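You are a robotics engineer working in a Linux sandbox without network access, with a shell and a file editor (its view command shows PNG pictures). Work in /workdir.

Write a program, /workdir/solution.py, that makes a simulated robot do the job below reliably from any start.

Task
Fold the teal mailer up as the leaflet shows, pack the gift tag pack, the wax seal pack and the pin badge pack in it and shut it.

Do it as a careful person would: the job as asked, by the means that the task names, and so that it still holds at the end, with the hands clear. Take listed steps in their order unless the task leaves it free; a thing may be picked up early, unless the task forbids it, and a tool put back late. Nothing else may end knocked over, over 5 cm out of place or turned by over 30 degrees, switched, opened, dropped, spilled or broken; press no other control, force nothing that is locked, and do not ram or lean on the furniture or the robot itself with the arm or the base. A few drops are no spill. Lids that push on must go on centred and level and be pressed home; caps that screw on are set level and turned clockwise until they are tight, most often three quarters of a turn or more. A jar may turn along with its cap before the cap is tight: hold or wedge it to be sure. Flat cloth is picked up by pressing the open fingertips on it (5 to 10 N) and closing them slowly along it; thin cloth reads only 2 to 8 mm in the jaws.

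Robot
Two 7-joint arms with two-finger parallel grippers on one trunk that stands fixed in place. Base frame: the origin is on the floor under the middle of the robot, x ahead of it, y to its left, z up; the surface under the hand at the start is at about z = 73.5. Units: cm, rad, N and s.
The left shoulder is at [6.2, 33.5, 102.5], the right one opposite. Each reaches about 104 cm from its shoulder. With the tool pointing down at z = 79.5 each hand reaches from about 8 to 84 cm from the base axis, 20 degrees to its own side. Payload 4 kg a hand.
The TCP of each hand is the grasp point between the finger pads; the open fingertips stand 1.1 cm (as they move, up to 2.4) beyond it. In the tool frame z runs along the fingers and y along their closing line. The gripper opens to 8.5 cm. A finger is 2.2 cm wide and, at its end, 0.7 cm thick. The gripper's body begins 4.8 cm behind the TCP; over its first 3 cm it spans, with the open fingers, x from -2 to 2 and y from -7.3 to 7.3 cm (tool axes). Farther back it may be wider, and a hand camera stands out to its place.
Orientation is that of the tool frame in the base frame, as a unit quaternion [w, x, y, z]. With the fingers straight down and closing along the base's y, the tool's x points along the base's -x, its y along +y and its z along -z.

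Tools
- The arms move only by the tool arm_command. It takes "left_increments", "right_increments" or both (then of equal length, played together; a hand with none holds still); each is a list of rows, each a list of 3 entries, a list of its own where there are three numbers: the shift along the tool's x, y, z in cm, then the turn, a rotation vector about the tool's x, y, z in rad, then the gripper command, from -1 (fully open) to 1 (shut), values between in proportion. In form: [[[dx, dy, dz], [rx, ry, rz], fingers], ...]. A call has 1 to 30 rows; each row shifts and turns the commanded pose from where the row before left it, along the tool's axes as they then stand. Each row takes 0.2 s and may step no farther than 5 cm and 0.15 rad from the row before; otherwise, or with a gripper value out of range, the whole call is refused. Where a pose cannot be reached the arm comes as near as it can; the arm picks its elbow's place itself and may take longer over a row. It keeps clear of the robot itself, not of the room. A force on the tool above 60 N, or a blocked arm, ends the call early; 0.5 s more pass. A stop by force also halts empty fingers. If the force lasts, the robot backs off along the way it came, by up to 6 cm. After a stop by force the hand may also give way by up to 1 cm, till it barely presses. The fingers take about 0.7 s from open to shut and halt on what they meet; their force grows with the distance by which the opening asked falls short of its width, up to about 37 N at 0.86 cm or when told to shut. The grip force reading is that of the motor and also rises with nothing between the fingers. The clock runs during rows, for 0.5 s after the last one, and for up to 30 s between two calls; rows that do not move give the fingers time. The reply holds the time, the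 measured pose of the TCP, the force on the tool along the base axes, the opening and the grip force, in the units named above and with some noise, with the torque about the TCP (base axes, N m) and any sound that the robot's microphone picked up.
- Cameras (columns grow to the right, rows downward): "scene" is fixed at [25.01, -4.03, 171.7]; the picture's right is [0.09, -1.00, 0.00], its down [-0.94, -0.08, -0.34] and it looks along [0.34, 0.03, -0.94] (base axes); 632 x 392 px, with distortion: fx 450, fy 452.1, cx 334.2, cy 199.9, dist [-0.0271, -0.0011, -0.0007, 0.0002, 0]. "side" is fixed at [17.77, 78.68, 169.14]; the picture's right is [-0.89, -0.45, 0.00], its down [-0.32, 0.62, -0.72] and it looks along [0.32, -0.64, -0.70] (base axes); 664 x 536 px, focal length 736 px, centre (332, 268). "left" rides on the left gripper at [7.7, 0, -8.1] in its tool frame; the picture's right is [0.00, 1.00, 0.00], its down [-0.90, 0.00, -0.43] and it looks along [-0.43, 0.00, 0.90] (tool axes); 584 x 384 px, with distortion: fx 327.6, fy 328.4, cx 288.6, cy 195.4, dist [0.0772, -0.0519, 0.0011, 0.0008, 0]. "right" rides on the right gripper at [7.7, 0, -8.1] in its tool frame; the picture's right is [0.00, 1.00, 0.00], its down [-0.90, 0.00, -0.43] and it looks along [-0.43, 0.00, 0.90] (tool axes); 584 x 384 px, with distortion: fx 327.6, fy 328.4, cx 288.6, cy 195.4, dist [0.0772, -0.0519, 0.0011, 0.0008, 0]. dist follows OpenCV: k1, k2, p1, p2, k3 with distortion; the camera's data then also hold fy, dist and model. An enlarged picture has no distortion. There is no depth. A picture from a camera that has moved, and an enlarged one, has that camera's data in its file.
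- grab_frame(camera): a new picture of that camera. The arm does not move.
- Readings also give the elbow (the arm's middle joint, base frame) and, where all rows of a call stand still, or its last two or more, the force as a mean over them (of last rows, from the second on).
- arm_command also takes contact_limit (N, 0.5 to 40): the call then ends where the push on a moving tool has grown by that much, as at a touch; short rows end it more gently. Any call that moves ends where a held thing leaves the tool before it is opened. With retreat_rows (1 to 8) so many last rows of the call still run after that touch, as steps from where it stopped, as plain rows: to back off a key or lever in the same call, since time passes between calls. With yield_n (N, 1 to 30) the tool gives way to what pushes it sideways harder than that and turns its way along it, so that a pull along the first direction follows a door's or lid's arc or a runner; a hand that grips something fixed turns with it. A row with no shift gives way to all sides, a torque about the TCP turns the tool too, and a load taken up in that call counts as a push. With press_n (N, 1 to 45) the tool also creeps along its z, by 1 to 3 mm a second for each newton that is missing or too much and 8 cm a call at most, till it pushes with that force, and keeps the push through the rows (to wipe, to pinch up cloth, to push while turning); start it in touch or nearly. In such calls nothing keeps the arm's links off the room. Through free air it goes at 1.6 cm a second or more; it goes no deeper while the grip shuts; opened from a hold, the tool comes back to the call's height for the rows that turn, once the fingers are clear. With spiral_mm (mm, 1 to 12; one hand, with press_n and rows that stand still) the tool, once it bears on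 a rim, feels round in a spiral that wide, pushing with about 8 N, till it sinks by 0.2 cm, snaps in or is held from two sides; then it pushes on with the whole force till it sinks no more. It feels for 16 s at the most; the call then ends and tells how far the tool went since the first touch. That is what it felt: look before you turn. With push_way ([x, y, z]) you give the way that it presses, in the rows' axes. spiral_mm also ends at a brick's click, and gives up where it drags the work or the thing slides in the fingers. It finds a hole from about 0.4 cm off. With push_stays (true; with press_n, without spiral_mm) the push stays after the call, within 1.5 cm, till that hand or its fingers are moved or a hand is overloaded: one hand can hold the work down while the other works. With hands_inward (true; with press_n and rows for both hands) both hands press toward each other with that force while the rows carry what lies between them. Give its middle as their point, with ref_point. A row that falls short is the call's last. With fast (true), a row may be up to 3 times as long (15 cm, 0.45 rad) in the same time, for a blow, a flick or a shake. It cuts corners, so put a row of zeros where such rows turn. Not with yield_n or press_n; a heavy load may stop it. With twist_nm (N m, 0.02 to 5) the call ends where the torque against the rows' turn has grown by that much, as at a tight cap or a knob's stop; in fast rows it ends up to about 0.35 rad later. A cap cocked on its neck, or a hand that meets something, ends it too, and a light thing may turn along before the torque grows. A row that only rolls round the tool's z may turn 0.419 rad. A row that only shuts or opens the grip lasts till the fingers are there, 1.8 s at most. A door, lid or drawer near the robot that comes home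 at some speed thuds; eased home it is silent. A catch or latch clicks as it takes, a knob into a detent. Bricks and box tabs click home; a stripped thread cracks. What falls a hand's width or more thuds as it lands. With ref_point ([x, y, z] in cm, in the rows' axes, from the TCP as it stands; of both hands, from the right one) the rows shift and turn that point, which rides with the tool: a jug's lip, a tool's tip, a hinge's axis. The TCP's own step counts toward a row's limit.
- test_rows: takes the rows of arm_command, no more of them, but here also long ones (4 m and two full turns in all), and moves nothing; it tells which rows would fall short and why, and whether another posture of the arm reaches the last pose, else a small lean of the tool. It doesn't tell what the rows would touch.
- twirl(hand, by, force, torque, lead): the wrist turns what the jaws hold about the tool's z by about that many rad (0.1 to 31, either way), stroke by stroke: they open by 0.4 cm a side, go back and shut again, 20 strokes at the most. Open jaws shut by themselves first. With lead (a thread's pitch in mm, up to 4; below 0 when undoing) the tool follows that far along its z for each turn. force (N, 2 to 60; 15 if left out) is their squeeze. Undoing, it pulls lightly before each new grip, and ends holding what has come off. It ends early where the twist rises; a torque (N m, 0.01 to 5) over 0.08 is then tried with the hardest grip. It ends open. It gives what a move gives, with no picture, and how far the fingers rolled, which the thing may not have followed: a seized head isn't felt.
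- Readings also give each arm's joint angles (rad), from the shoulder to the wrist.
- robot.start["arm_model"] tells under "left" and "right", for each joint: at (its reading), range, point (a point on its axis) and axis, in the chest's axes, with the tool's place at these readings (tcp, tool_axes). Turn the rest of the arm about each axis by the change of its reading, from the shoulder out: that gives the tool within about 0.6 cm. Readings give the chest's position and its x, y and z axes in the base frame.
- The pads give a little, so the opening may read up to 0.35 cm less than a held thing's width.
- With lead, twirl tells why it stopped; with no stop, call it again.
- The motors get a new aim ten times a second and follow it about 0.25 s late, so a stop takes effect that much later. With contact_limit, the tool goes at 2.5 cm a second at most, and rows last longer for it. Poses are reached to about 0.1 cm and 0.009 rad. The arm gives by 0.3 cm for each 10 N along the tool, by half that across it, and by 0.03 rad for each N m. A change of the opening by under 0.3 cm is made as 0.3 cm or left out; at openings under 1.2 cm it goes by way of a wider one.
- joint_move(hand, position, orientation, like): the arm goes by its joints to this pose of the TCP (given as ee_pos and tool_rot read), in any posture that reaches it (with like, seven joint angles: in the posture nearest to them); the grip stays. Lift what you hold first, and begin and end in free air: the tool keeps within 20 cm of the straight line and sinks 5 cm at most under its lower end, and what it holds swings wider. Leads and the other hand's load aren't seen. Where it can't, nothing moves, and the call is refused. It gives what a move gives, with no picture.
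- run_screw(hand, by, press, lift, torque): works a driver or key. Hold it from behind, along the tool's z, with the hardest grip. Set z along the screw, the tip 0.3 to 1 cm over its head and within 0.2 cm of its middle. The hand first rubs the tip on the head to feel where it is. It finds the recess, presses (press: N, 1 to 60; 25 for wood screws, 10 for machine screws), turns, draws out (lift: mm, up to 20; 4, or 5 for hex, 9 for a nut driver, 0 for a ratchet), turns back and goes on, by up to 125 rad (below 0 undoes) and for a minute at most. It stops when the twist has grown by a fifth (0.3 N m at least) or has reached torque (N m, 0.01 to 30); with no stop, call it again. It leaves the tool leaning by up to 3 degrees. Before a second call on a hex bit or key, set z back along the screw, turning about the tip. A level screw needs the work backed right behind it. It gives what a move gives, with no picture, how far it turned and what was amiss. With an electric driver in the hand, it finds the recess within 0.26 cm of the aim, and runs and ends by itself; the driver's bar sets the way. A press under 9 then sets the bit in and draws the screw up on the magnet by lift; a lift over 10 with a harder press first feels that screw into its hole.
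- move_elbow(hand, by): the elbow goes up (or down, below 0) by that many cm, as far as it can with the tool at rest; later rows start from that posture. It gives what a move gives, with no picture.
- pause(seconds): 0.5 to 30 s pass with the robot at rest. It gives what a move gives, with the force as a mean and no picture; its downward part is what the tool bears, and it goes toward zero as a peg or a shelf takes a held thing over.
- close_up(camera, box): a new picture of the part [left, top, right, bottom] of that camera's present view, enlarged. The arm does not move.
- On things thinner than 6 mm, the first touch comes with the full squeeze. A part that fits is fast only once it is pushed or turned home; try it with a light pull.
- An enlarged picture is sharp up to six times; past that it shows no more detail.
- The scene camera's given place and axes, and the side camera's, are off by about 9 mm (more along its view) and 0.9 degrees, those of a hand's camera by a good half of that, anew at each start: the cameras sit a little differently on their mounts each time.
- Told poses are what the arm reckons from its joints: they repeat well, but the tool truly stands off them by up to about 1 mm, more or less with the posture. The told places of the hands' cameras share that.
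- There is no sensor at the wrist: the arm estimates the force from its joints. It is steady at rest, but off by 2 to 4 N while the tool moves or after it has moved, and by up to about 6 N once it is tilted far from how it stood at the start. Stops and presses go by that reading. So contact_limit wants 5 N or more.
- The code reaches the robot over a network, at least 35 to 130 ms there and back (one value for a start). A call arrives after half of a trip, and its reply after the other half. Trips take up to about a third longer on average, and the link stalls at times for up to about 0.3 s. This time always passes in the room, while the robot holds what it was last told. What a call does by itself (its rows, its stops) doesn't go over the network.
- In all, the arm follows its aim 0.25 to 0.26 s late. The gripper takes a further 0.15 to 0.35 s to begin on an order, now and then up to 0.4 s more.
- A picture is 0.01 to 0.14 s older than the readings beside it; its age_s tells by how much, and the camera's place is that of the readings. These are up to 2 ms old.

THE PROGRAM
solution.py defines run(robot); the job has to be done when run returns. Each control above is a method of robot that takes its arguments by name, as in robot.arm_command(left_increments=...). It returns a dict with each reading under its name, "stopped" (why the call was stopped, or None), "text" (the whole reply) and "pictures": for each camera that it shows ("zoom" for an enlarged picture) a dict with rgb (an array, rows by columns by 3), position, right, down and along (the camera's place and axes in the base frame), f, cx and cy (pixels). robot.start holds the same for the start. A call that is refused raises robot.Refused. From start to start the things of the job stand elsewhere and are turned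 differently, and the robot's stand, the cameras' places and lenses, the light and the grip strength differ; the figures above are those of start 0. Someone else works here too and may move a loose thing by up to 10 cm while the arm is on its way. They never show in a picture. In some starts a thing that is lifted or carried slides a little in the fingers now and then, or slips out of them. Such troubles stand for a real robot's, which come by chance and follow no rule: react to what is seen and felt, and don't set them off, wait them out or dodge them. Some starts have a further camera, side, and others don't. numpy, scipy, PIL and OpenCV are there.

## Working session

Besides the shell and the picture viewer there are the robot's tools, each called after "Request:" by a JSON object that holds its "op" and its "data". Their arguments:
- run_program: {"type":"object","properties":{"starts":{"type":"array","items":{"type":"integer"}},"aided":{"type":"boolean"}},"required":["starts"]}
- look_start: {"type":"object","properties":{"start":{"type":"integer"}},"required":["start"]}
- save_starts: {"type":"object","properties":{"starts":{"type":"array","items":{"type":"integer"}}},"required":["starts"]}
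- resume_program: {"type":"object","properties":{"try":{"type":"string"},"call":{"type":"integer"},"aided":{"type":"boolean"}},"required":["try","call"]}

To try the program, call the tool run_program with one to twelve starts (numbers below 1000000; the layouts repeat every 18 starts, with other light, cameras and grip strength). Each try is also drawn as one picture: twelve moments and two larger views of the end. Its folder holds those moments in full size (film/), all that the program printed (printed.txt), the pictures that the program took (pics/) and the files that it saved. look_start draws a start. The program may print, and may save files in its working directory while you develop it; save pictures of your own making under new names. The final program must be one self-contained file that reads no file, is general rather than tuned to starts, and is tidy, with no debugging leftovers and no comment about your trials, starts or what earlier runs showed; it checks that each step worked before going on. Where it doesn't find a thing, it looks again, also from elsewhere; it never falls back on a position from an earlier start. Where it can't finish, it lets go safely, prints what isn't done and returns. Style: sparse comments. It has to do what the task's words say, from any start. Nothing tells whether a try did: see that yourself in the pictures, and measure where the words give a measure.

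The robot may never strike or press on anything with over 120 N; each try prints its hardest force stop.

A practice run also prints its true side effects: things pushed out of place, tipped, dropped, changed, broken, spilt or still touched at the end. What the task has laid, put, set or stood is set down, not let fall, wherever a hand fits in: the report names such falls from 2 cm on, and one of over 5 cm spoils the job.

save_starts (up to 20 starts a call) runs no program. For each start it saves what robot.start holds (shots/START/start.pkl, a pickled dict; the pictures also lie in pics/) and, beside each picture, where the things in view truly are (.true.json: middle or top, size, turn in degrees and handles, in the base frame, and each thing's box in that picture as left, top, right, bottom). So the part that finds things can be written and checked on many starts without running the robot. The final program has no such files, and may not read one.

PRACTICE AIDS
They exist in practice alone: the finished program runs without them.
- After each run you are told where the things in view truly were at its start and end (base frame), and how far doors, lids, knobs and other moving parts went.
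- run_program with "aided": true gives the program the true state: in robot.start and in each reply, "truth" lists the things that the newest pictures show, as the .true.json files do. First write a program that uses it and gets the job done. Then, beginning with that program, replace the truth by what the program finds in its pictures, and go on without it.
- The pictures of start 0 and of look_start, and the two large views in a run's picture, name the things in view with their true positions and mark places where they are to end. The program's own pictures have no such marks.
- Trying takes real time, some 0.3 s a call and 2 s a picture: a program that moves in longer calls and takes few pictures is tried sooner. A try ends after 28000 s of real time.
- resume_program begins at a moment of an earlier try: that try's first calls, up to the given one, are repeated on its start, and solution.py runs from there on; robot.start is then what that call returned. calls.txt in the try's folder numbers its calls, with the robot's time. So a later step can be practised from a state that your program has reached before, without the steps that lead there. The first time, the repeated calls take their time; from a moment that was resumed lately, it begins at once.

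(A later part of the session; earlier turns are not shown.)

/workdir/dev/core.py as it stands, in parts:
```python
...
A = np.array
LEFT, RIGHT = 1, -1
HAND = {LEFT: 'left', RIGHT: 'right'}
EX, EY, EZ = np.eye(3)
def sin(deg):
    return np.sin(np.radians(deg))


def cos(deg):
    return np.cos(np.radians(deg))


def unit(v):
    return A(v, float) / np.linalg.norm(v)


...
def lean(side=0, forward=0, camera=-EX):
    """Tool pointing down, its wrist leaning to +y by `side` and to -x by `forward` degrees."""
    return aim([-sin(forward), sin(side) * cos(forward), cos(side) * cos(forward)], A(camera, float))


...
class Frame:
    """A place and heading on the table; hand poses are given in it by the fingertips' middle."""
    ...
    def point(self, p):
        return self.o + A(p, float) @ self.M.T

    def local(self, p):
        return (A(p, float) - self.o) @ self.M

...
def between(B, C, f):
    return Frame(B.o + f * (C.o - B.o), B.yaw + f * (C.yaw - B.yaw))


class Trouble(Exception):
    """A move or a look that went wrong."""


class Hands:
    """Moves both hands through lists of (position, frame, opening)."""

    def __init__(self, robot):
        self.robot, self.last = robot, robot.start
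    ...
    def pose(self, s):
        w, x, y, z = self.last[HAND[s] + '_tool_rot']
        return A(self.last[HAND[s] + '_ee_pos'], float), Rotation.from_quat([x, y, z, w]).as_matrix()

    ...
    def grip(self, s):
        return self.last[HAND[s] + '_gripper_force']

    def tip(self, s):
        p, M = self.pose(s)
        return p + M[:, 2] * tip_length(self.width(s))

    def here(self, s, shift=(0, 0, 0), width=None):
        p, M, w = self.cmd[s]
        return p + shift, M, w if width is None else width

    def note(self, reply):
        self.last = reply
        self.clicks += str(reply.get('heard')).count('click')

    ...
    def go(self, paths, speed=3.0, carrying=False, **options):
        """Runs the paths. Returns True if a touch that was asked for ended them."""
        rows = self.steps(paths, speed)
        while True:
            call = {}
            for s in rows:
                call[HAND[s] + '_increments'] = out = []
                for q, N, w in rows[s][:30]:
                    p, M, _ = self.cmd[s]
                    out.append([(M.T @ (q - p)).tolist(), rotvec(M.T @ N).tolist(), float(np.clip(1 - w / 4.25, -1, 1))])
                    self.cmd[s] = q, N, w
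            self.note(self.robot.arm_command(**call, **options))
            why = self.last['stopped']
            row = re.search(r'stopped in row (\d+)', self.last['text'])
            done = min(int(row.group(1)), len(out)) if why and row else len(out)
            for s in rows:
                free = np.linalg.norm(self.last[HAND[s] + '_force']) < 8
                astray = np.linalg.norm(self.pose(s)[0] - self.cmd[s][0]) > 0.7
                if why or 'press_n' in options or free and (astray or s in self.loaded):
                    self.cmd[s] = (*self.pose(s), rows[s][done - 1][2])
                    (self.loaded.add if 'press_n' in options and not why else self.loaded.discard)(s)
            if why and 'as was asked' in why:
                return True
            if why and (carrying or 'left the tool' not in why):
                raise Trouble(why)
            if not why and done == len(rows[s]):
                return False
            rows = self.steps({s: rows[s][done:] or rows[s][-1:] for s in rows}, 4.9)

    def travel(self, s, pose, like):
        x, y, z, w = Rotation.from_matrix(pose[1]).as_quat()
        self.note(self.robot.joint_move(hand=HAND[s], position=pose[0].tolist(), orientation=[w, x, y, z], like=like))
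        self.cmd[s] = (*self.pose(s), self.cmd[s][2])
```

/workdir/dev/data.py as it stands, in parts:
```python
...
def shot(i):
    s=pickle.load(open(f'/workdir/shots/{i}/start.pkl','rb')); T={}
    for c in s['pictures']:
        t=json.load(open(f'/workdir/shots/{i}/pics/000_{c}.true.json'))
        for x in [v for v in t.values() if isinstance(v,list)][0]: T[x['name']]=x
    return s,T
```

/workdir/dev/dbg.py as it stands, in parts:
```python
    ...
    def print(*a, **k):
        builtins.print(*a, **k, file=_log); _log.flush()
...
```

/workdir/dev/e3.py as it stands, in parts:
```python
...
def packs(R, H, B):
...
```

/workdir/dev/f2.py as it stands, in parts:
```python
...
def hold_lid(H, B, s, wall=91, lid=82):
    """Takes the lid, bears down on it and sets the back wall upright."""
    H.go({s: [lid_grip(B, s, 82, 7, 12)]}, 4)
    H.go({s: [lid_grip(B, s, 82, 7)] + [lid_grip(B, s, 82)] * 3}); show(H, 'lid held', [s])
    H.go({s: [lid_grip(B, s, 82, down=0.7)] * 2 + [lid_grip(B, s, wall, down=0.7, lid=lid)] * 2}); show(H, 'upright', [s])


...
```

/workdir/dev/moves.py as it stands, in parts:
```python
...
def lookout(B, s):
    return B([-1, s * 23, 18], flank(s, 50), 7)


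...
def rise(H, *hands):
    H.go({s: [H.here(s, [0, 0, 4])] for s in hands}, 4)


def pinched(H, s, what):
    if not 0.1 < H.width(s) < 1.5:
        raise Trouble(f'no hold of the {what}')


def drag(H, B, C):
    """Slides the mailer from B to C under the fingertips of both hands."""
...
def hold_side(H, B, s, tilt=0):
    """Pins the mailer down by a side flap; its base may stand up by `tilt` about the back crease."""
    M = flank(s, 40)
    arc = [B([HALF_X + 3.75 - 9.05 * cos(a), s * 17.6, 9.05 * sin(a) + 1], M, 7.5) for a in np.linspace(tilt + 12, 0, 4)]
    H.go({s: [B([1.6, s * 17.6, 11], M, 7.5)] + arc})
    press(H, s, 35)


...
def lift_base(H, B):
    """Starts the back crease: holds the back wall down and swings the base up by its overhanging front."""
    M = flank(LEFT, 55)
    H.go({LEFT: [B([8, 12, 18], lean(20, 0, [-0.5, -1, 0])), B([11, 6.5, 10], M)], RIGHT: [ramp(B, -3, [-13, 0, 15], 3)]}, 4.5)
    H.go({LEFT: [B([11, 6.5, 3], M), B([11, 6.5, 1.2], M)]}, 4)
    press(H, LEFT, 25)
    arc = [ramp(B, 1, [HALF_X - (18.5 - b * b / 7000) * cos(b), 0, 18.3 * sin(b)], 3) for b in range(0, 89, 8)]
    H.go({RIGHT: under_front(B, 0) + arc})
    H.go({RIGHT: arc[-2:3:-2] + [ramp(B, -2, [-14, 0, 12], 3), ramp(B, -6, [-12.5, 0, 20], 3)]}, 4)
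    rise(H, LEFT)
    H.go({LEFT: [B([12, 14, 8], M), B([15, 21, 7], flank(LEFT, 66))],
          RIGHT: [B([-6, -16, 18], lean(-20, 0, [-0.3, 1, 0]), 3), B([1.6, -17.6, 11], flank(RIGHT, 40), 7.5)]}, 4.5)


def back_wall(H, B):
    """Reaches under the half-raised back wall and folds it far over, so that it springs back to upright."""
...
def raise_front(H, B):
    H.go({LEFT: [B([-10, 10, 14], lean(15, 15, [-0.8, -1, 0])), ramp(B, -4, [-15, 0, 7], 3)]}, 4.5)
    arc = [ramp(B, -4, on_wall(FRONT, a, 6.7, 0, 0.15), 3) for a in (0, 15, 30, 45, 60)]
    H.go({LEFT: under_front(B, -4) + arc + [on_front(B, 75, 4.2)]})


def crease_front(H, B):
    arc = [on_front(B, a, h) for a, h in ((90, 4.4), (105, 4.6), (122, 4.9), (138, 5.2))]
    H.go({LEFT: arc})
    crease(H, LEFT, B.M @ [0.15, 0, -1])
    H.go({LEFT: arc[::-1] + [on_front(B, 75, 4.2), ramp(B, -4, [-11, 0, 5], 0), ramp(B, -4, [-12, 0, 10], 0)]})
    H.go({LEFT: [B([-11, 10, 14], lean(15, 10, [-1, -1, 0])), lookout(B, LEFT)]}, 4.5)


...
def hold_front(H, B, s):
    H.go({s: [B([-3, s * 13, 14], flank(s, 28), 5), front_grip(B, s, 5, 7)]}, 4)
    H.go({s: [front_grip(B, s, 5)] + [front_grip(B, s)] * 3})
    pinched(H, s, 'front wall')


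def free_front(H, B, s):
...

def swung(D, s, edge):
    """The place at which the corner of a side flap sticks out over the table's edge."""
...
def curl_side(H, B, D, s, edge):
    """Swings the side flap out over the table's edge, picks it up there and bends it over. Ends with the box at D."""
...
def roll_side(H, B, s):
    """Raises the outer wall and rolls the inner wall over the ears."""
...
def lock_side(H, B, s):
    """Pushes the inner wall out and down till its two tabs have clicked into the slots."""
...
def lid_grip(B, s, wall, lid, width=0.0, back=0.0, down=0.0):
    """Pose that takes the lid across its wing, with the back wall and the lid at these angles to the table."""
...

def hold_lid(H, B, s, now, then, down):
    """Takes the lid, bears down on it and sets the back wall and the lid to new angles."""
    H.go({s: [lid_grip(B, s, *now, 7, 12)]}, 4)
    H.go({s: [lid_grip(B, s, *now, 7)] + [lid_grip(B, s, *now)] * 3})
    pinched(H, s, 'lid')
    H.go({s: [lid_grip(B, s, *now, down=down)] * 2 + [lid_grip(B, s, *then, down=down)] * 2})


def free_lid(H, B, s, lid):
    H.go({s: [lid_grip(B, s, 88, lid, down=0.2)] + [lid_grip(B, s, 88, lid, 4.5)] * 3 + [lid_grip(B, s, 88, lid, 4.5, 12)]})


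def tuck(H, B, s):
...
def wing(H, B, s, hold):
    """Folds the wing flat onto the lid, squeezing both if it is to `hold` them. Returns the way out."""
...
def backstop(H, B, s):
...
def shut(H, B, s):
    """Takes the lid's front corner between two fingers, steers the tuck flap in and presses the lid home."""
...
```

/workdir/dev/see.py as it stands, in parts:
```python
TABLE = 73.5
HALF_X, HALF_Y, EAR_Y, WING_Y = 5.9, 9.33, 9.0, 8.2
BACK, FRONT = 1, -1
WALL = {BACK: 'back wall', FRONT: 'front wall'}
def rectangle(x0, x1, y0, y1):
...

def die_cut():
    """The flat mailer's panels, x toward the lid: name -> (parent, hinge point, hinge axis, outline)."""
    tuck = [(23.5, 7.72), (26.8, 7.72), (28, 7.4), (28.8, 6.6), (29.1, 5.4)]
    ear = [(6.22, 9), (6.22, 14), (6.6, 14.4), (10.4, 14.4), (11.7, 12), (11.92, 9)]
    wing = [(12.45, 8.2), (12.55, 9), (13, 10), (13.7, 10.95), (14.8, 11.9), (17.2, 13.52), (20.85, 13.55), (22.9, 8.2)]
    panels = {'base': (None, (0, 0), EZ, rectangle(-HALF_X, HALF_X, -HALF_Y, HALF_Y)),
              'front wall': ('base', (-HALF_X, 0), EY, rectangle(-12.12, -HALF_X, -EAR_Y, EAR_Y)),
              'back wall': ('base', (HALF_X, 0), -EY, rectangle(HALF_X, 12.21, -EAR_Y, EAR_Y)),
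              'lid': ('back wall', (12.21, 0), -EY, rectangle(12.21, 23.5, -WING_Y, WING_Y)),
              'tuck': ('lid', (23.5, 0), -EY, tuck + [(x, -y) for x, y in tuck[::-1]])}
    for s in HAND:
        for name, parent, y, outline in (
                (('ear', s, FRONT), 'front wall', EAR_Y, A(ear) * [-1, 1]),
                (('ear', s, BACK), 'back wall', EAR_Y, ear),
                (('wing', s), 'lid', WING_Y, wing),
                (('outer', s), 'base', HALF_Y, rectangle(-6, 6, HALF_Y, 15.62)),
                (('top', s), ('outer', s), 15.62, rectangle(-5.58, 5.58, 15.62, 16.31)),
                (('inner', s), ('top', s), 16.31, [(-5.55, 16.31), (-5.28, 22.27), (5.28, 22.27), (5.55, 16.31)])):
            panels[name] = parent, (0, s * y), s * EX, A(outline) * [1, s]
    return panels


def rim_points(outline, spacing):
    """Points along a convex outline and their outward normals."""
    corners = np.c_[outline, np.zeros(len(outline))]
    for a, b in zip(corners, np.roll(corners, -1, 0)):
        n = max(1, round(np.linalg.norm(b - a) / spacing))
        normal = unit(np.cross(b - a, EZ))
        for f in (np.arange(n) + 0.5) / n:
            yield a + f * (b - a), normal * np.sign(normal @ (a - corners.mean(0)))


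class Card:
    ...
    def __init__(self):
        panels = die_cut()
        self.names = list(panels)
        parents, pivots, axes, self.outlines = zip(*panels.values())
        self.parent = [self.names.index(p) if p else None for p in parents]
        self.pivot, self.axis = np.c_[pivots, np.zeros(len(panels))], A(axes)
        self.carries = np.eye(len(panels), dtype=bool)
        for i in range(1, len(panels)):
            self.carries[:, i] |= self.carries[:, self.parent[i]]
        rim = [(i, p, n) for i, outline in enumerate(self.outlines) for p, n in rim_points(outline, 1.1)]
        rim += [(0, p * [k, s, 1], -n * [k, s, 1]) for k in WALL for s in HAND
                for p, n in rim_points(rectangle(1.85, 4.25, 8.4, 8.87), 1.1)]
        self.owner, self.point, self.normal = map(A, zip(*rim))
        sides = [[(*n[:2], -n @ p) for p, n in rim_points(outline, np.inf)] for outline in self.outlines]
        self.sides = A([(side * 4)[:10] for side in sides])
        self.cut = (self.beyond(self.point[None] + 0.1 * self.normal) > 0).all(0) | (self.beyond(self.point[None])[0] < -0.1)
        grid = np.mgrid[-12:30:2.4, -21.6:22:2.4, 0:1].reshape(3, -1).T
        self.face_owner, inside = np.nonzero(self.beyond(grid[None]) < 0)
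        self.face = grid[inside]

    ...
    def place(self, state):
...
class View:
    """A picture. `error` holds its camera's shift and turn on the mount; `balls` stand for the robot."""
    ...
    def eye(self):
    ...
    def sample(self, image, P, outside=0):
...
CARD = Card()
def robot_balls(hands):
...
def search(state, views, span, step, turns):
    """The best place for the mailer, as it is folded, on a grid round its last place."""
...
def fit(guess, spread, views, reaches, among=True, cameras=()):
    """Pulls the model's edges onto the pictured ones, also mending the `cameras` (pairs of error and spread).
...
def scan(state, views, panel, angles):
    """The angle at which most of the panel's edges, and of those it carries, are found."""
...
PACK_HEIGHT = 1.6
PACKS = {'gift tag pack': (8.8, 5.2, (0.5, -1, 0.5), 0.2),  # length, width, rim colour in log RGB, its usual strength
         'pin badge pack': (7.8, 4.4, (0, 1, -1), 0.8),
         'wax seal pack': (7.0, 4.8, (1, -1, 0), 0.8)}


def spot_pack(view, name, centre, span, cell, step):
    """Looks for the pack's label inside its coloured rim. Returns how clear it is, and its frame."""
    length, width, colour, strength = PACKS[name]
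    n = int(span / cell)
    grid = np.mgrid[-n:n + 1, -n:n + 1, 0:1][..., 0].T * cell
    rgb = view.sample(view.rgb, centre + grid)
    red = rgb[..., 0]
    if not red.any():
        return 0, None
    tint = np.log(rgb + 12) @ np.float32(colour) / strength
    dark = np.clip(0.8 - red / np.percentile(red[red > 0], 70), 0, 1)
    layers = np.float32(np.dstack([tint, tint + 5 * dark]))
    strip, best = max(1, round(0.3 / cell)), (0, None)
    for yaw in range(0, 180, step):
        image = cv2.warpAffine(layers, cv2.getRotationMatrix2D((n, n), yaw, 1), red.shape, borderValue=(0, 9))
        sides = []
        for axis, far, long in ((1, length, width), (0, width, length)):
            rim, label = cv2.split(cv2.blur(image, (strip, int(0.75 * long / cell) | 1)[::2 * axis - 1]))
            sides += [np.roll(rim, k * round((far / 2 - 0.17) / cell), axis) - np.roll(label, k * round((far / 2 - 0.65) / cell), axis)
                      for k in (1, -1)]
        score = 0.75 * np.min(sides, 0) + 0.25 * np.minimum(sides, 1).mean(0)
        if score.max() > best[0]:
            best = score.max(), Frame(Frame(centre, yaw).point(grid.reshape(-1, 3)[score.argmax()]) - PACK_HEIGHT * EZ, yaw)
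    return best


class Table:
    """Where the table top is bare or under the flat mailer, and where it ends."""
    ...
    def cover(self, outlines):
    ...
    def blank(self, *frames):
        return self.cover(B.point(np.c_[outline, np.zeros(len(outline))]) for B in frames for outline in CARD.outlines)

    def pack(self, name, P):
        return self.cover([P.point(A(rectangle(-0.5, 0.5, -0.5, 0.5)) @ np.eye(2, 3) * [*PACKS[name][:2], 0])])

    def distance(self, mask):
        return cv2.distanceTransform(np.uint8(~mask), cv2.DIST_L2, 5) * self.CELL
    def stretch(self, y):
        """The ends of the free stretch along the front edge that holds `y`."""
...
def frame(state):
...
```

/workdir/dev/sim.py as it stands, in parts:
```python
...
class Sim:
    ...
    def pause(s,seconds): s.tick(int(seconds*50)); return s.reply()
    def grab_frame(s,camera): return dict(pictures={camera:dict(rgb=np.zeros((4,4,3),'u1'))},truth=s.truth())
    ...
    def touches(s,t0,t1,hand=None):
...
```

```bash
cd /workdir && python3 - <<'E'
import re
p='dev/see.py'; t=open(p).read()
t=t.replace("""         'pin badge pack': (7.8, 4.4, (0, 1, -1), 0.8),
         'wax seal pack': (7.0, 4.8, (1, -1, 0), 0.8)}""","""         'wax seal pack': (7.0, 4.8, (1, -1, 0), 0.8),
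         'pin badge pack': (7.8, 4.4, (0, 1, -1), 0.8)}""")
t=t.replace('''def spot_pack(view, name, centre, span, cell, step):
    """Looks for the pack's label inside its coloured rim. Returns how clear it is, and its frame."""
    length, width, colour, strength = PACKS[name]
    n = int(span / cell)
    grid = np.mgrid[-n:n + 1, -n:n + 1, 0:1][..., 0].T * cell
    rgb = view.sample(view.rgb, centre + grid)
''','''def outline_of(name, P):
    return P.point(flat(rectangle(-0.5, 0.5, -0.5, 0.5)) * [*PACKS[name][:2], 0])


def spot_pack(view, name, centre, span, close=False):
    """Looks for the pack's bright label inside its coloured rim. Returns how clear it is, and its frame.

    A `close` look is finer and puts up with shadows on the label."""
    length, width, colour, strength = PACKS[name]
    cell, step, shade = (0.1, 2, 0) if close else (0.2, 6, 5)
    n = int(span / cell)
    grid = np.mgrid[-n:n + 1, -n:n + 1, 0:1][..., 0].T * cell
    rgb = view.sample(view.rgb, centre + grid + PACK_HEIGHT * EZ)
''')
t=t.replace("tint + 5 * dark","tint + shade * dark")
t=t.replace("[score.argmax()]) - PACK_HEIGHT * EZ, yaw)","[score.argmax()]), yaw)")
t=t.replace('''def die_cut():''','''def flat(outline):
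    return np.c_[outline, np.zeros(len(outline))]


def die_cut():''')
t=t.replace("corners = np.c_[outline, np.zeros(len(outline))]","corners = flat(outline)")
t=t.replace("np.c_[pivots, np.zeros(len(panels))]","flat(pivots)")
t=t.replace("B.point(np.c_[outline, np.zeros(len(outline))])","B.point(flat(outline))")
t=t.replace('''    def pack(self, name, P):
        return self.cover([P.point(A(rectangle(-0.5, 0.5, -0.5, 0.5)) @ np.eye(2, 3) * [*PACKS[name][:2], 0])])

''','')
open(p,'w').write(t)

p='dev/core.py'; t=open(p).read()
t=t.replace('''    """A move or a look that went wrong."""
''','''    """A move or a look that went wrong."""


def require(good, complaint):
    if not good:
        raise Trouble(complaint)
''')
t=t.replace("'as was asked' in why:","'as was asked' in why + self.last['text']:")
t=t.replace("'left the tool' not in why):","'left the tool' not in why + self.last['text']):")
open(p,'w').write(t)

p='dev/moves.py'; t=open(p).read()
t=t.replace('''    if not 0.1 < H.width(s) < 1.5:
        raise Trouble(f'no hold of the {what}')''','''    require(0.1 < H.width(s) < 1.5, f'no hold of the {what}')''')
t=t.replace("def hold_lid(H, B, s, now, then, down):","def hold_lid(H, B, s, now, then):").replace("down=down)","down=0.7)")
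t=t.replace("[lid_grip(B, s, 88, lid, 4.5, 12)]})","[lid_grip(B, s, 88, lid, 4.5, 12), lookout(B, s)]})")
t+='''

def rake(H, s, F, depth, by, tilt):
    """Reaches over a pack, which ends `depth` beyond F, and pulls it in along F's x."""
    def at(x, z):
        return F([depth + x, 0, z], lean(0, tilt), 3)

    H.go({s: [at(-depth, 7), at(2.5, 3)]}, 4)
    require(not H.go({s: [at(2.5, 0.6)]}, 0.5, contact_limit=8), 'no room behind the pack')
    H.go({s: [at(1.1 - by, 0.6)]}, 1.5)
    H.go({s: [at(2 - by, 0.6), at(2 - by, 5), F([-by, 0, 12], lean(), 6)]}, 4)


def holds_pack(H, s):
    return 3.8 < H.width(s) < 5.6 and H.grip(s) > 4


def over(F, x, y, z, name):
    """Pose of a hand that holds the pack, light enough not to crush it."""
    return F([x, y, z + 0.4], lean(), PACKS[name][1] - 0.4)


def pick(H, s, P, name):
    wide = PACKS[name][1] + 1.8
    H.go({s: [P([0, 0, 2.8], lean(), wide)]})
    H.go({s: [P([0, 0, 0.4], lean(), wide)]}, 0.5, contact_limit=7)
    require(H.tip(s)[2] < P.o[2] + 0.9, 'no room beside the pack')
    H.go({s: [over(P, 0, 0, 0, name)] * 4})
    require(holds_pack(H, s), 'no hold of the pack')


def lower(H, s, level):
    """Lowers the held pack, expected to land at `level`, till it touches. Returns the level reached."""
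    for depth, speed in ((level + 1.2, 0.5), (0, 0.25)):
        if H.go({s: [H.here(s, (TABLE + depth - H.tip(s)[2]) * EZ)]}, speed, True, contact_limit=6):
            break
    return H.tip(s)[2] - TABLE - 0.4


def let_go(H, s):
    wide = H.width(s) + 1.6
    H.go({s: [H.here(s, width=wide)] * 3 + [H.here(s, (TABLE + 10 - H.tip(s)[2]) * EZ, wide)]}, 4)


def retreat(H, B):
    """Sets down or lets go whatever is held and draws both hands back."""
    paths = {}
    for s in HAND:
        if holds_pack(H, s):
            lower(H, s, 0)
        p, M = H.pose(s)
        wide = min(H.width(s) + 2, 8.5)
        paths[s] = [(p, M, wide)] * 3 + [(p - 7 * M[:, 2], M, wide), (p - 8 * M[:, 2] + 4 * EZ, M, wide)]
    H.go(paths)
    H.go({s: [lookout(B, s)] for s in HAND}, 4)
'''
open(p,'w').write(t)
E
cat > dev/job.py <<'E'


CAMERAS = {'left': 0.5, 'right': 0.5, 'scene': 0.9}  # how far each may sit off its told place, in cm and degrees
REACHES = [3, 3, 2, 2, 1.2, 1.2, 0.7, 0.7, 0.4, 0.4]


class Eyes:
    """Follows the mailer and the packs in the pictures."""

    def __init__(self, H):
        self.H, self.views, self.packs = H, [], {}
        self.errors = {camera: np.zeros(6) for camera in CAMERAS}
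        self.state = np.r_[57.0, np.zeros(1 + len(CARD.names))]

    def angle(self, panel):
        return self.state[2 + CARD.names.index(panel)]

    def shoot(self, cameras=CAMERAS):
        self.H.note(self.H.robot.pause(seconds=0.5))
        balls = robot_balls(self.H)
        self.views = [View(self.H.robot.grab_frame(camera=camera)['pictures'][camera],
                           np.eye(3) if camera == 'scene' else None, self.errors[camera], balls) for camera in cameras]
        return self.views

    def find(self, views):
        """Finds the flat mailer anywhere on the table, and from it how the cameras sit."""
        for error in self.errors.values():
            error[:] = 0
        state = search(search(self.state, views, 21, 3, range(0, 360, 12)), views, 3, 1, range(-8, 9, 4))
        state[2] = (state[2] + 180) % 360 - 180
        cameras = [(self.errors[camera], np.full(6, spread)) for camera, spread in CAMERAS.items()]
        self.state, _, share = fit(state, np.r_[5, 5, 8, np.full(len(state) - 3, 0.2)], views, REACHES, cameras=cameras)
        return share

    def look(self, folds=(), place=None):
        """Measures the mailer anew. `folds` names the panels that were worked on, with the angles meant."""
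        guess, views = self.state.copy(), self.shoot()
        if place:
            guess[:3] = *place.o[:2], place.yaw
        panels = [CARD.names.index(panel) for panel in folds]
        guess[[2 + i for i in panels]] = [folds[panel] for panel in folds]
        still = ~CARD.carries[panels].any(0)[CARD.owner]
        spread = np.r_[3, 3, 5, np.full(len(guess) - 3, 3)]
        best = 0, guess
        for start in (guess, self.state, None):
            if start is None:
                start = search(search(guess, views, 14, 2, range(-40, 41, 8)), views, 1.5, 0.75, (-4, 0, 4))
            state = fit(np.r_[start[:3], guess[3:]], spread, views, REACHES[2:], still)[0]
            for i in sorted(panels):
                state[2 + i] = scan(state, views, i, range(-30, 126, 5))
            state, _, share = fit(state, spread, views, REACHES[4:])
            best = max(best, (share, state), key=lambda found: found[0])
            if share > 0.65:
                break
        require(best[0] > 0.35, 'the mailer is not to be made out')
        self.share, self.state = best
        return frame(self.state)

    def spot(self, name, views, centre, span):
        """The pack's frame, if one of the views shows it within `span` of `centre`."""
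        score, P, view = max(((*spot_pack(view, name, centre, span), view) for view in views), key=lambda hit: hit[0])
        if score > 0.25:
            self.packs[name] = spot_pack(view, name, P.o, 7, True)[1] or P
            return self.packs[name]


POSTURE = {LEFT: [0, 0.5, -0.6, 1.4, 0.3, 1.3, 2.5], RIGHT: [-0.4, 0.6, -1.0, 1.45, 0.45, 1.4, 2.5]}
SHOULDER = {s: A([6.2, s * 33.5, TABLE]) for s in HAND}
REACH = 69.5
MIDDLE = A([62, -3, TABLE])


def reach(p, s):
    return np.linalg.norm((p - SHOULDER[s])[..., :2], axis=-1)


def heading(p, s):
    x, y, _ = p - SHOULDER[s]
    return np.degrees(np.arctan2(y, x))


class Job:
    def __init__(self, robot):
        self.H = Hands(robot)
        self.E = Eyes(self.H)
        self.table = self.goal = self.bench = None
        self.holder = None  # the hand that pins the mailer down
        self.folds = {}  # the panels being worked on
        self.level = 0.3  # height of what is packed
        self.attempt = 0

    @property
    def B(self):
        return frame(self.E.state)

    def insist(self, step, *args):
        """Runs a step till it has worked, letting go and looking anew after each failure."""
        self.folds = {}
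        for self.attempt in range(5):
            try:
                if self.attempt:
                    self.withdraw()
                    if self.table:
                        self.E.look(self.folds)
                step(*args)
                return True
            except (Trouble, self.H.robot.Refused) as trouble:
                print('Trouble:', trouble)
        return False

    def withdraw(self):
        x, y, yaw = self.E.state[:3]
        self.holder = None
        retreat(self.H, Frame([np.clip(x + (0, -4, 4)[self.attempt % 3], 42, 60), y, TABLE], np.clip(yaw, -15, 15)))

    def check(self, panel, least):
        self.E.look(self.folds)
        require(self.E.angle(panel) > least, f'{panel} stands at {self.E.angle(panel):.0f} degrees')

    def pin(self, s):
        """Has this hand hold the mailer down, or none."""
        old, self.holder = self.holder, s
        if s and s != old:
            hold_side(self.H, self.B, s)
        if old and s != old:
            rise(self.H, old)
            self.H.go({old: [lookout(self.B, old)]}, 4.5)

    def survey(self):
        H, E = self.H, self.E
        for s in HAND:
            H.travel(s, Frame([48 + 3 * self.attempt, s * 26, TABLE])([0, 0, 28], lean(), H.width(s)), POSTURE[s])
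        views = E.shoot()
        E.find(views)
        x, y, _ = self.B.point([4, 0, 0])
        H.go({s: [lookout(Frame([np.clip(x, 45, 58), np.clip(y, -15, 15), TABLE]), s)] for s in HAND}, 4.5)
        views = views + E.shoot()
        require(E.find(views) > 0.7, 'the flat mailer is not to be made out')
        T = Table(views, E.state)
        for name in PACKS:
            E.spot(name, views, MIDDLE, 45)
        for name in PACKS:
            T.bare |= T.distance(T.cover([outline_of(name, E.packs.get(name) or self.hunt(name))])) < 1.5
        right, left = T.stretch(E.state[1])
        y = max(min(E.state[1], left - 24), right + 36)
        self.table, self.goal, self.bench = T, Frame([T.edge + 9, y, TABLE]), Frame([np.clip(T.edge + 9, 46, 52), y, TABLE])

    def hand_for(self, P):
        return LEFT if P.o[1] > self.B.o[1] else RIGHT

    def beside(self, s, p):
        """The nearest place to `p` at which a hand passes the upright lid."""
        return A([p[0], self.B.o[1] + s * max(26, s * (p[1] - self.B.o[1])), p[2]])

    def fly(self, s, pose):
        way = [(self.beside(s, p), M, width) for p, M, width in (self.H.here(s), pose)]
        self.H.go({s: way + [pose]}, 4.5)

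    def packed(self, P):
        return (abs(self.B.local(P.o))[:2] < [HALF_X, HALF_Y]).all() and self.E.angle(('outer', LEFT)) > 45

    def hunt(self, name):
        """Looks for a pack in the box and all over the table, from one place after another."""
        for s, x in ((None, 0), (LEFT, 48), (RIGHT, 48), (LEFT, 64), (RIGHT, 64)):
            if s:
                self.fly(s, Frame([x, self.B.o[1] + s * 27, TABLE])([0, 0, 20], lean(), 7))
            views = self.E.shoot()
            P = self.E.spot(name, views, self.B.o + self.level * EZ, 10)
            if P and self.packed(P) or self.E.spot(name, views, MIDDLE, 45):
                return self.E.packs[name]
        raise Trouble(f'the {name} is not to be found')

    def approach(self, name):
        """Brings a hand over the pack, raking it in if need be. Returns the hand and the pack's frame."""
        H, E = self.H, self.E
        for _ in range(7):
            P = E.packs[name]
            s = self.hand_for(P)
            far = reach(P.o, s) > REACH
            F = Frame(P.o, heading(P.o, s) if far else s * ((s * P.yaw + 35) % 180 - 35))
            self.fly(s, F([62 - reach(P.o, s), 0, 19] if far else [0, 0, 10], lean(), PACKS[name][1] + 1.8))
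            Q = E.spot(name, E.shoot([HAND[s]]), P.o, 16)
            if not Q:
                Q, before = self.hunt(name), H.tip(s)
                if np.linalg.norm((before - F.o)[:2]) > 3 and not far:
                    continue
            twist = (Q.yaw - P.yaw + 90) % 180 - 90
            if np.linalg.norm(Q.o - P.o) < 3 and abs(twist) < 25:
                if not far:
                    return s, Frame(Q.o, F.yaw + twist)
                self.haul(name, s)
        raise Trouble(f'the {name} is out of reach')

    def others(self, name):
        return self.table.cover(outline_of(other, P) for other, P in self.E.packs.items() if other != name)

    def haul(self, name, s):
        """Rakes a pack into reach along the clearest way."""
        T, P = self.table, self.E.packs[name]
        taken, r = T.blank(self.B) | self.others(name) | ~T.bare, reach(P.o, s)

        def plan(veer):
            F, by = Frame(P.o, heading(P.o, s) - s * veer), r * cos(veer) - np.sqrt(66 ** 2 - (r * sin(veer)) ** 2)
            way = [Frame(F.point([-x, 0, 0]), P.yaw) for x in np.linspace(0, by, 8)]
            return (T.cover(outline_of(name, Q) for Q in way) & taken).sum() + abs(veer), F, by, way[-1]

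        _, F, by, self.E.packs[name] = min(map(plan, range(-20, 31, 10)), key=lambda found: found[0])
        depth = F.local(outline_of(name, P))[:, 0].max()
        tilt = next((a for a in range(12, 40, 2) if reach(F.point([depth + 2.5 - 33 * sin(a), 0, 0]), s) < 69), 40)
        rake(self.H, s, F, depth, by, tilt)

    def clearance(self):
        """How far each place on the table lies outside the room that the folding needs."""
        T, B, C = self.table, self.B, self.goal
        swept = T.blank(*(between(B, C, f) for f in np.linspace(0, 1, 8))) & ~T.blank(B)
        sides = T.cover(between(C, swung(C, s, T.edge), f).point(flat(rectangle(-6, 6, -22.5, 22.5))) for s in HAND for f in (0.5, 1))
        lid = T.cover([self.bench.point(flat(rectangle(6, 8, -13.5, 13.5)))])
        return np.min([T.distance(swept) - 1.5, T.distance(T.blank(C) | sides) - 2.5, T.distance(lid) - 8.5], 0)

    def parking(self, name, s):
        T = self.table
        room = np.min([self.clearance(), T.distance(~T.bare | self.others(name)) - 2.5, T.distance(T.blank(self.B)) - 1], 0)
        room = cv2.erode(room, np.ones([int(size / T.CELL) for size in PACKS[name][:2]], np.uint8))
        score = np.minimum(room, 1) - np.linalg.norm(T.grid - self.E.packs[name].o, axis=2) / 30
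        score[(abs(reach(T.grid, s) - 51) > 17) | (s * (T.grid[..., 1] - self.goal.o[1]) < 15)] = -np.inf
        return Frame(T.grid.reshape(-1, 3)[score.argmax()])

    def park(self, name):
        H = self.H
        s, P = self.approach(name)
        F = self.parking(name, s)
        pick(H, s, P, name)
        H.go({s: [over(P, 0, 0, 2.4, name), over(F, 0, 0, 2.4, name)]}, 4, True)
        self.E.packs[name] = F
        require(lower(H, s, 0) < 1.3, 'something lies under the pack')
        let_go(H, s)

    def in_place(self):
        x, y, _ = self.goal.local(self.B.o)
        return abs(x) < 0.9 and abs(y) < 1.5 and abs(self.B.yaw) < 3

    def slide(self):
        """Drags the mailer to its place; the fingers' give makes it lag a little."""
        C = self.goal
        drag(self.H, self.B, Frame(C.o + 0.4 * unit(C.o - self.B.o), C.yaw))
        self.E.look(place=C)

    def arrange(self):
        """Sets the mailer square, its front over the table's edge, with the packs in reach and out of its way."""
        E, T, parked = self.E, self.table, set()
        for _ in range(10):
            for name, P in E.packs.items():
                E.spot(name, E.views, P.o, 16)
            room = self.clearance()
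            far = [name for name, P in E.packs.items() if reach(P.o, self.hand_for(P)) > REACH]
            near = [name for name, P in E.packs.items() if name not in parked and room[T.cover([outline_of(name, P)])].min() < 0]
            if far:
                self.approach(far[0])
            elif near:
                self.park(near[0])
                parked.add(near[0])
            elif self.in_place():
                return
            else:
                self.slide()
                continue
            E.look()
        raise Trouble('the mailer does not stay in its place')

    def overhang(self):
        if self.B.point([-12.12, 0, 0])[0] > self.table.edge - 1.7 or abs(self.B.yaw) > 7 or np.linalg.norm(self.B.o - self.goal.o) > 3:
            self.pin(None)
            self.slide()
            require(self.in_place(), 'the mailer is not at the edge')

    def back(self):
        H, E, wall = self.H, self.E, WALL[BACK]
        if E.angle(wall) < 22:
            self.overhang()
            self.folds = {wall: 34}
            lift_base(H, self.B)
            hold_side(H, self.B, RIGHT, 27)
            self.holder = RIGHT
            self.check(wall, 22)
        self.pin(RIGHT)
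        self.folds = {wall: 82, **{('ear', s, BACK): -16 for s in HAND}}
        back_wall(H, self.B)
        self.check(wall, 76)

    def front(self):
        H, wall = self.H, WALL[FRONT]
        self.overhang()
        self.pin(RIGHT)
        self.folds = {wall: 75}
        raise_front(H, self.B)
        self.check(wall, 50)
        self.folds = {wall: 83, **{('ear', s, FRONT): -14 for s in HAND}}
        crease_front(H, self.B)
        self.check(wall, 79 - 2 * self.attempt)

    def ear(self, s, k):
        self.pin(-s)
        self.folds = {('ear', s, k): 90}
        ear(self.H, self.B, s, k)
        self.check(('ear', s, k), 70)

    def side(self, s):
        H, E = self.H, self.E
        panels = [(part, s) for part in ('outer', 'top', 'inner')]
        by_lid = E.angle(('outer', -s)) < 45 and self.attempt != 2
        self.pin(None)
        if E.angle(panels[0]) < 30:
            hold_front(H, self.B, -s)
            self.folds = dict(zip(panels, (50, 40, 5)))
            curl_side(H, self.B, self.bench, s, self.table.edge)
            if by_lid:
                free_front(H, self.bench, -s)
            E.look(self.folds, self.bench)
            require(E.angle(panels[0]) > 30, 'the side flap did not come up')
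        elif not by_lid:
            hold_front(H, self.B, -s)
        B = self.B
        if by_lid:
            hold_lid(H, B, -s, self.lid_angles(), (91, 82))
        self.folds = dict(zip(panels, (90, 85, 95)))
        roll_side(H, B, s)
        clicked = lock_side(H, B, s)
        if by_lid:
            free_lid(H, B, -s, 82)
        else:
            free_front(H, B, -s)
        self.check(panels[0], 70 if clicked else 82)

    def lid_angles(self):
        wall = self.E.angle(WALL[BACK])
        return wall, wall + self.E.angle('lid')

    def fits(self, name):
        corners = self.B.local(outline_of(name, self.E.packs[name]))
        return corners[:, 0].min() > -5.2 and corners[:, 0].max() < 6.1 and abs(corners[:, 1]).max() < 7

    def pack(self, name):
        H, E = self.H, self.E
        if self.attempt:
            self.hunt(name)
        if not self.fits(name):
            s, P = self.approach(name)
            pick(H, s, P, name)
            z = TABLE + 7.6 - P.o[2] if self.packed(P) else 2.4
            H.go({s: [over(P, 0, 0, z, name), over(Frame(self.beside(s, P.o), P.yaw), 0, 0, z, name)]}, 4, True)
            self.stow(s, name)
            H.go({s: [self.B([-3, s * 4, 15], lean(), 7)]}, 4)
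            E.look()
            require(E.spot(name, E.views, self.B.o + self.level * EZ, 12) and self.fits(name), f'the {name} does not lie in the box')
        if abs(self.B.local(E.packs[name].o)[1]) < 3:
            self.level += PACK_HEIGHT

    def stow(self, s, name):
        """Carries the held pack low to the box's side, over the wall, and sets it on what is packed."""
        H, E = self.H, self.E
        for _ in range(3):
            H.go({s: [over(self.B, -2, s * 25, 2.4, name)]}, 4, True)
            B = E.look()
            require(holds_pack(H, s), f'the {name} slipped out')
            score, P = spot_pack(E.views[s == RIGHT], name, H.tip(s) - 0.4 * EZ, 7, True)
            slid = B.local(P.o)[0] - B.local(H.tip(s))[0] if score > 0.15 else 0
            way = [over(B, -2, s * 16, 7.6, name), over(B, -1.5, s * 2, 7.6, name), over(B, 0.4 - slid, 0, 7.6, name)]
            H.go({s: way}, 4, True)
            if lower(H, s, self.level) < self.level + 1.3:
                return let_go(H, s)
            H.go({s: way[::-1]}, 3, True)
        H.go({s: [over(self.B, -2, s * 25, 2.4, name)]}, 4, True)
        raise Trouble(f'the {name} does not go in')

    def flaps(self):
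        H, E = self.H, self.E
        for s in HAND:
            self.fly(s, lookout(self.B, s))
        B = E.look()
        self.folds = {'tuck': 50, **{('wing', s): 100 for s in HAND}}
        hold_lid(H, B, LEFT, self.lid_angles(), (89, 90))
        tuck(H, B, RIGHT)
        right = wing(H, B, RIGHT, True)
        free_lid(H, B, LEFT, 90)
        H.go({LEFT: wing(H, B, LEFT, False), RIGHT: right})
        E.look(self.folds)
        require(E.angle('tuck') > 30 and min(E.angle(('wing', s)) for s in HAND) > 80, 'a flap of the lid is not folded')

    def close(self):
        self.folds = {'lid': 90, 'tuck': 90}
        backstop(self.H, self.B, LEFT)
        shut(self.H, self.B, RIGHT)
        self.check('lid', 83)


def run(robot):
    job = Job(robot)
    steps = [('finding the mailer and the packs', job.survey), ('making room', job.arrange),
             ('the back wall', job.back), ('the front wall', job.front),
             *((f'the ear of the {WALL[k]} on the {HAND[s]}', job.ear, s, k) for s, k in ((LEFT, FRONT), (LEFT, BACK), (RIGHT, BACK), (RIGHT, FRONT))),
             *((f'the {HAND[s]} side wall', job.side, s) for s in (RIGHT, LEFT)),
             *((f'packing the {name}', job.pack, name) for name in PACKS),
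             ("the lid's flaps", job.flaps), ('shutting the lid', job.close)]
    for i, (_, *step) in enumerate(steps):
        if not job.insist(*step):
            try:
                job.withdraw()
            except (Trouble, robot.Refused) as trouble:
                print('Trouble:', trouble)
            print('Not done:', '; '.join(what for what, *_ in steps[i:]))
            return
    print('The mailer is folded, packed and shut.')
E
./B
```

```text
1249 solution.py
```

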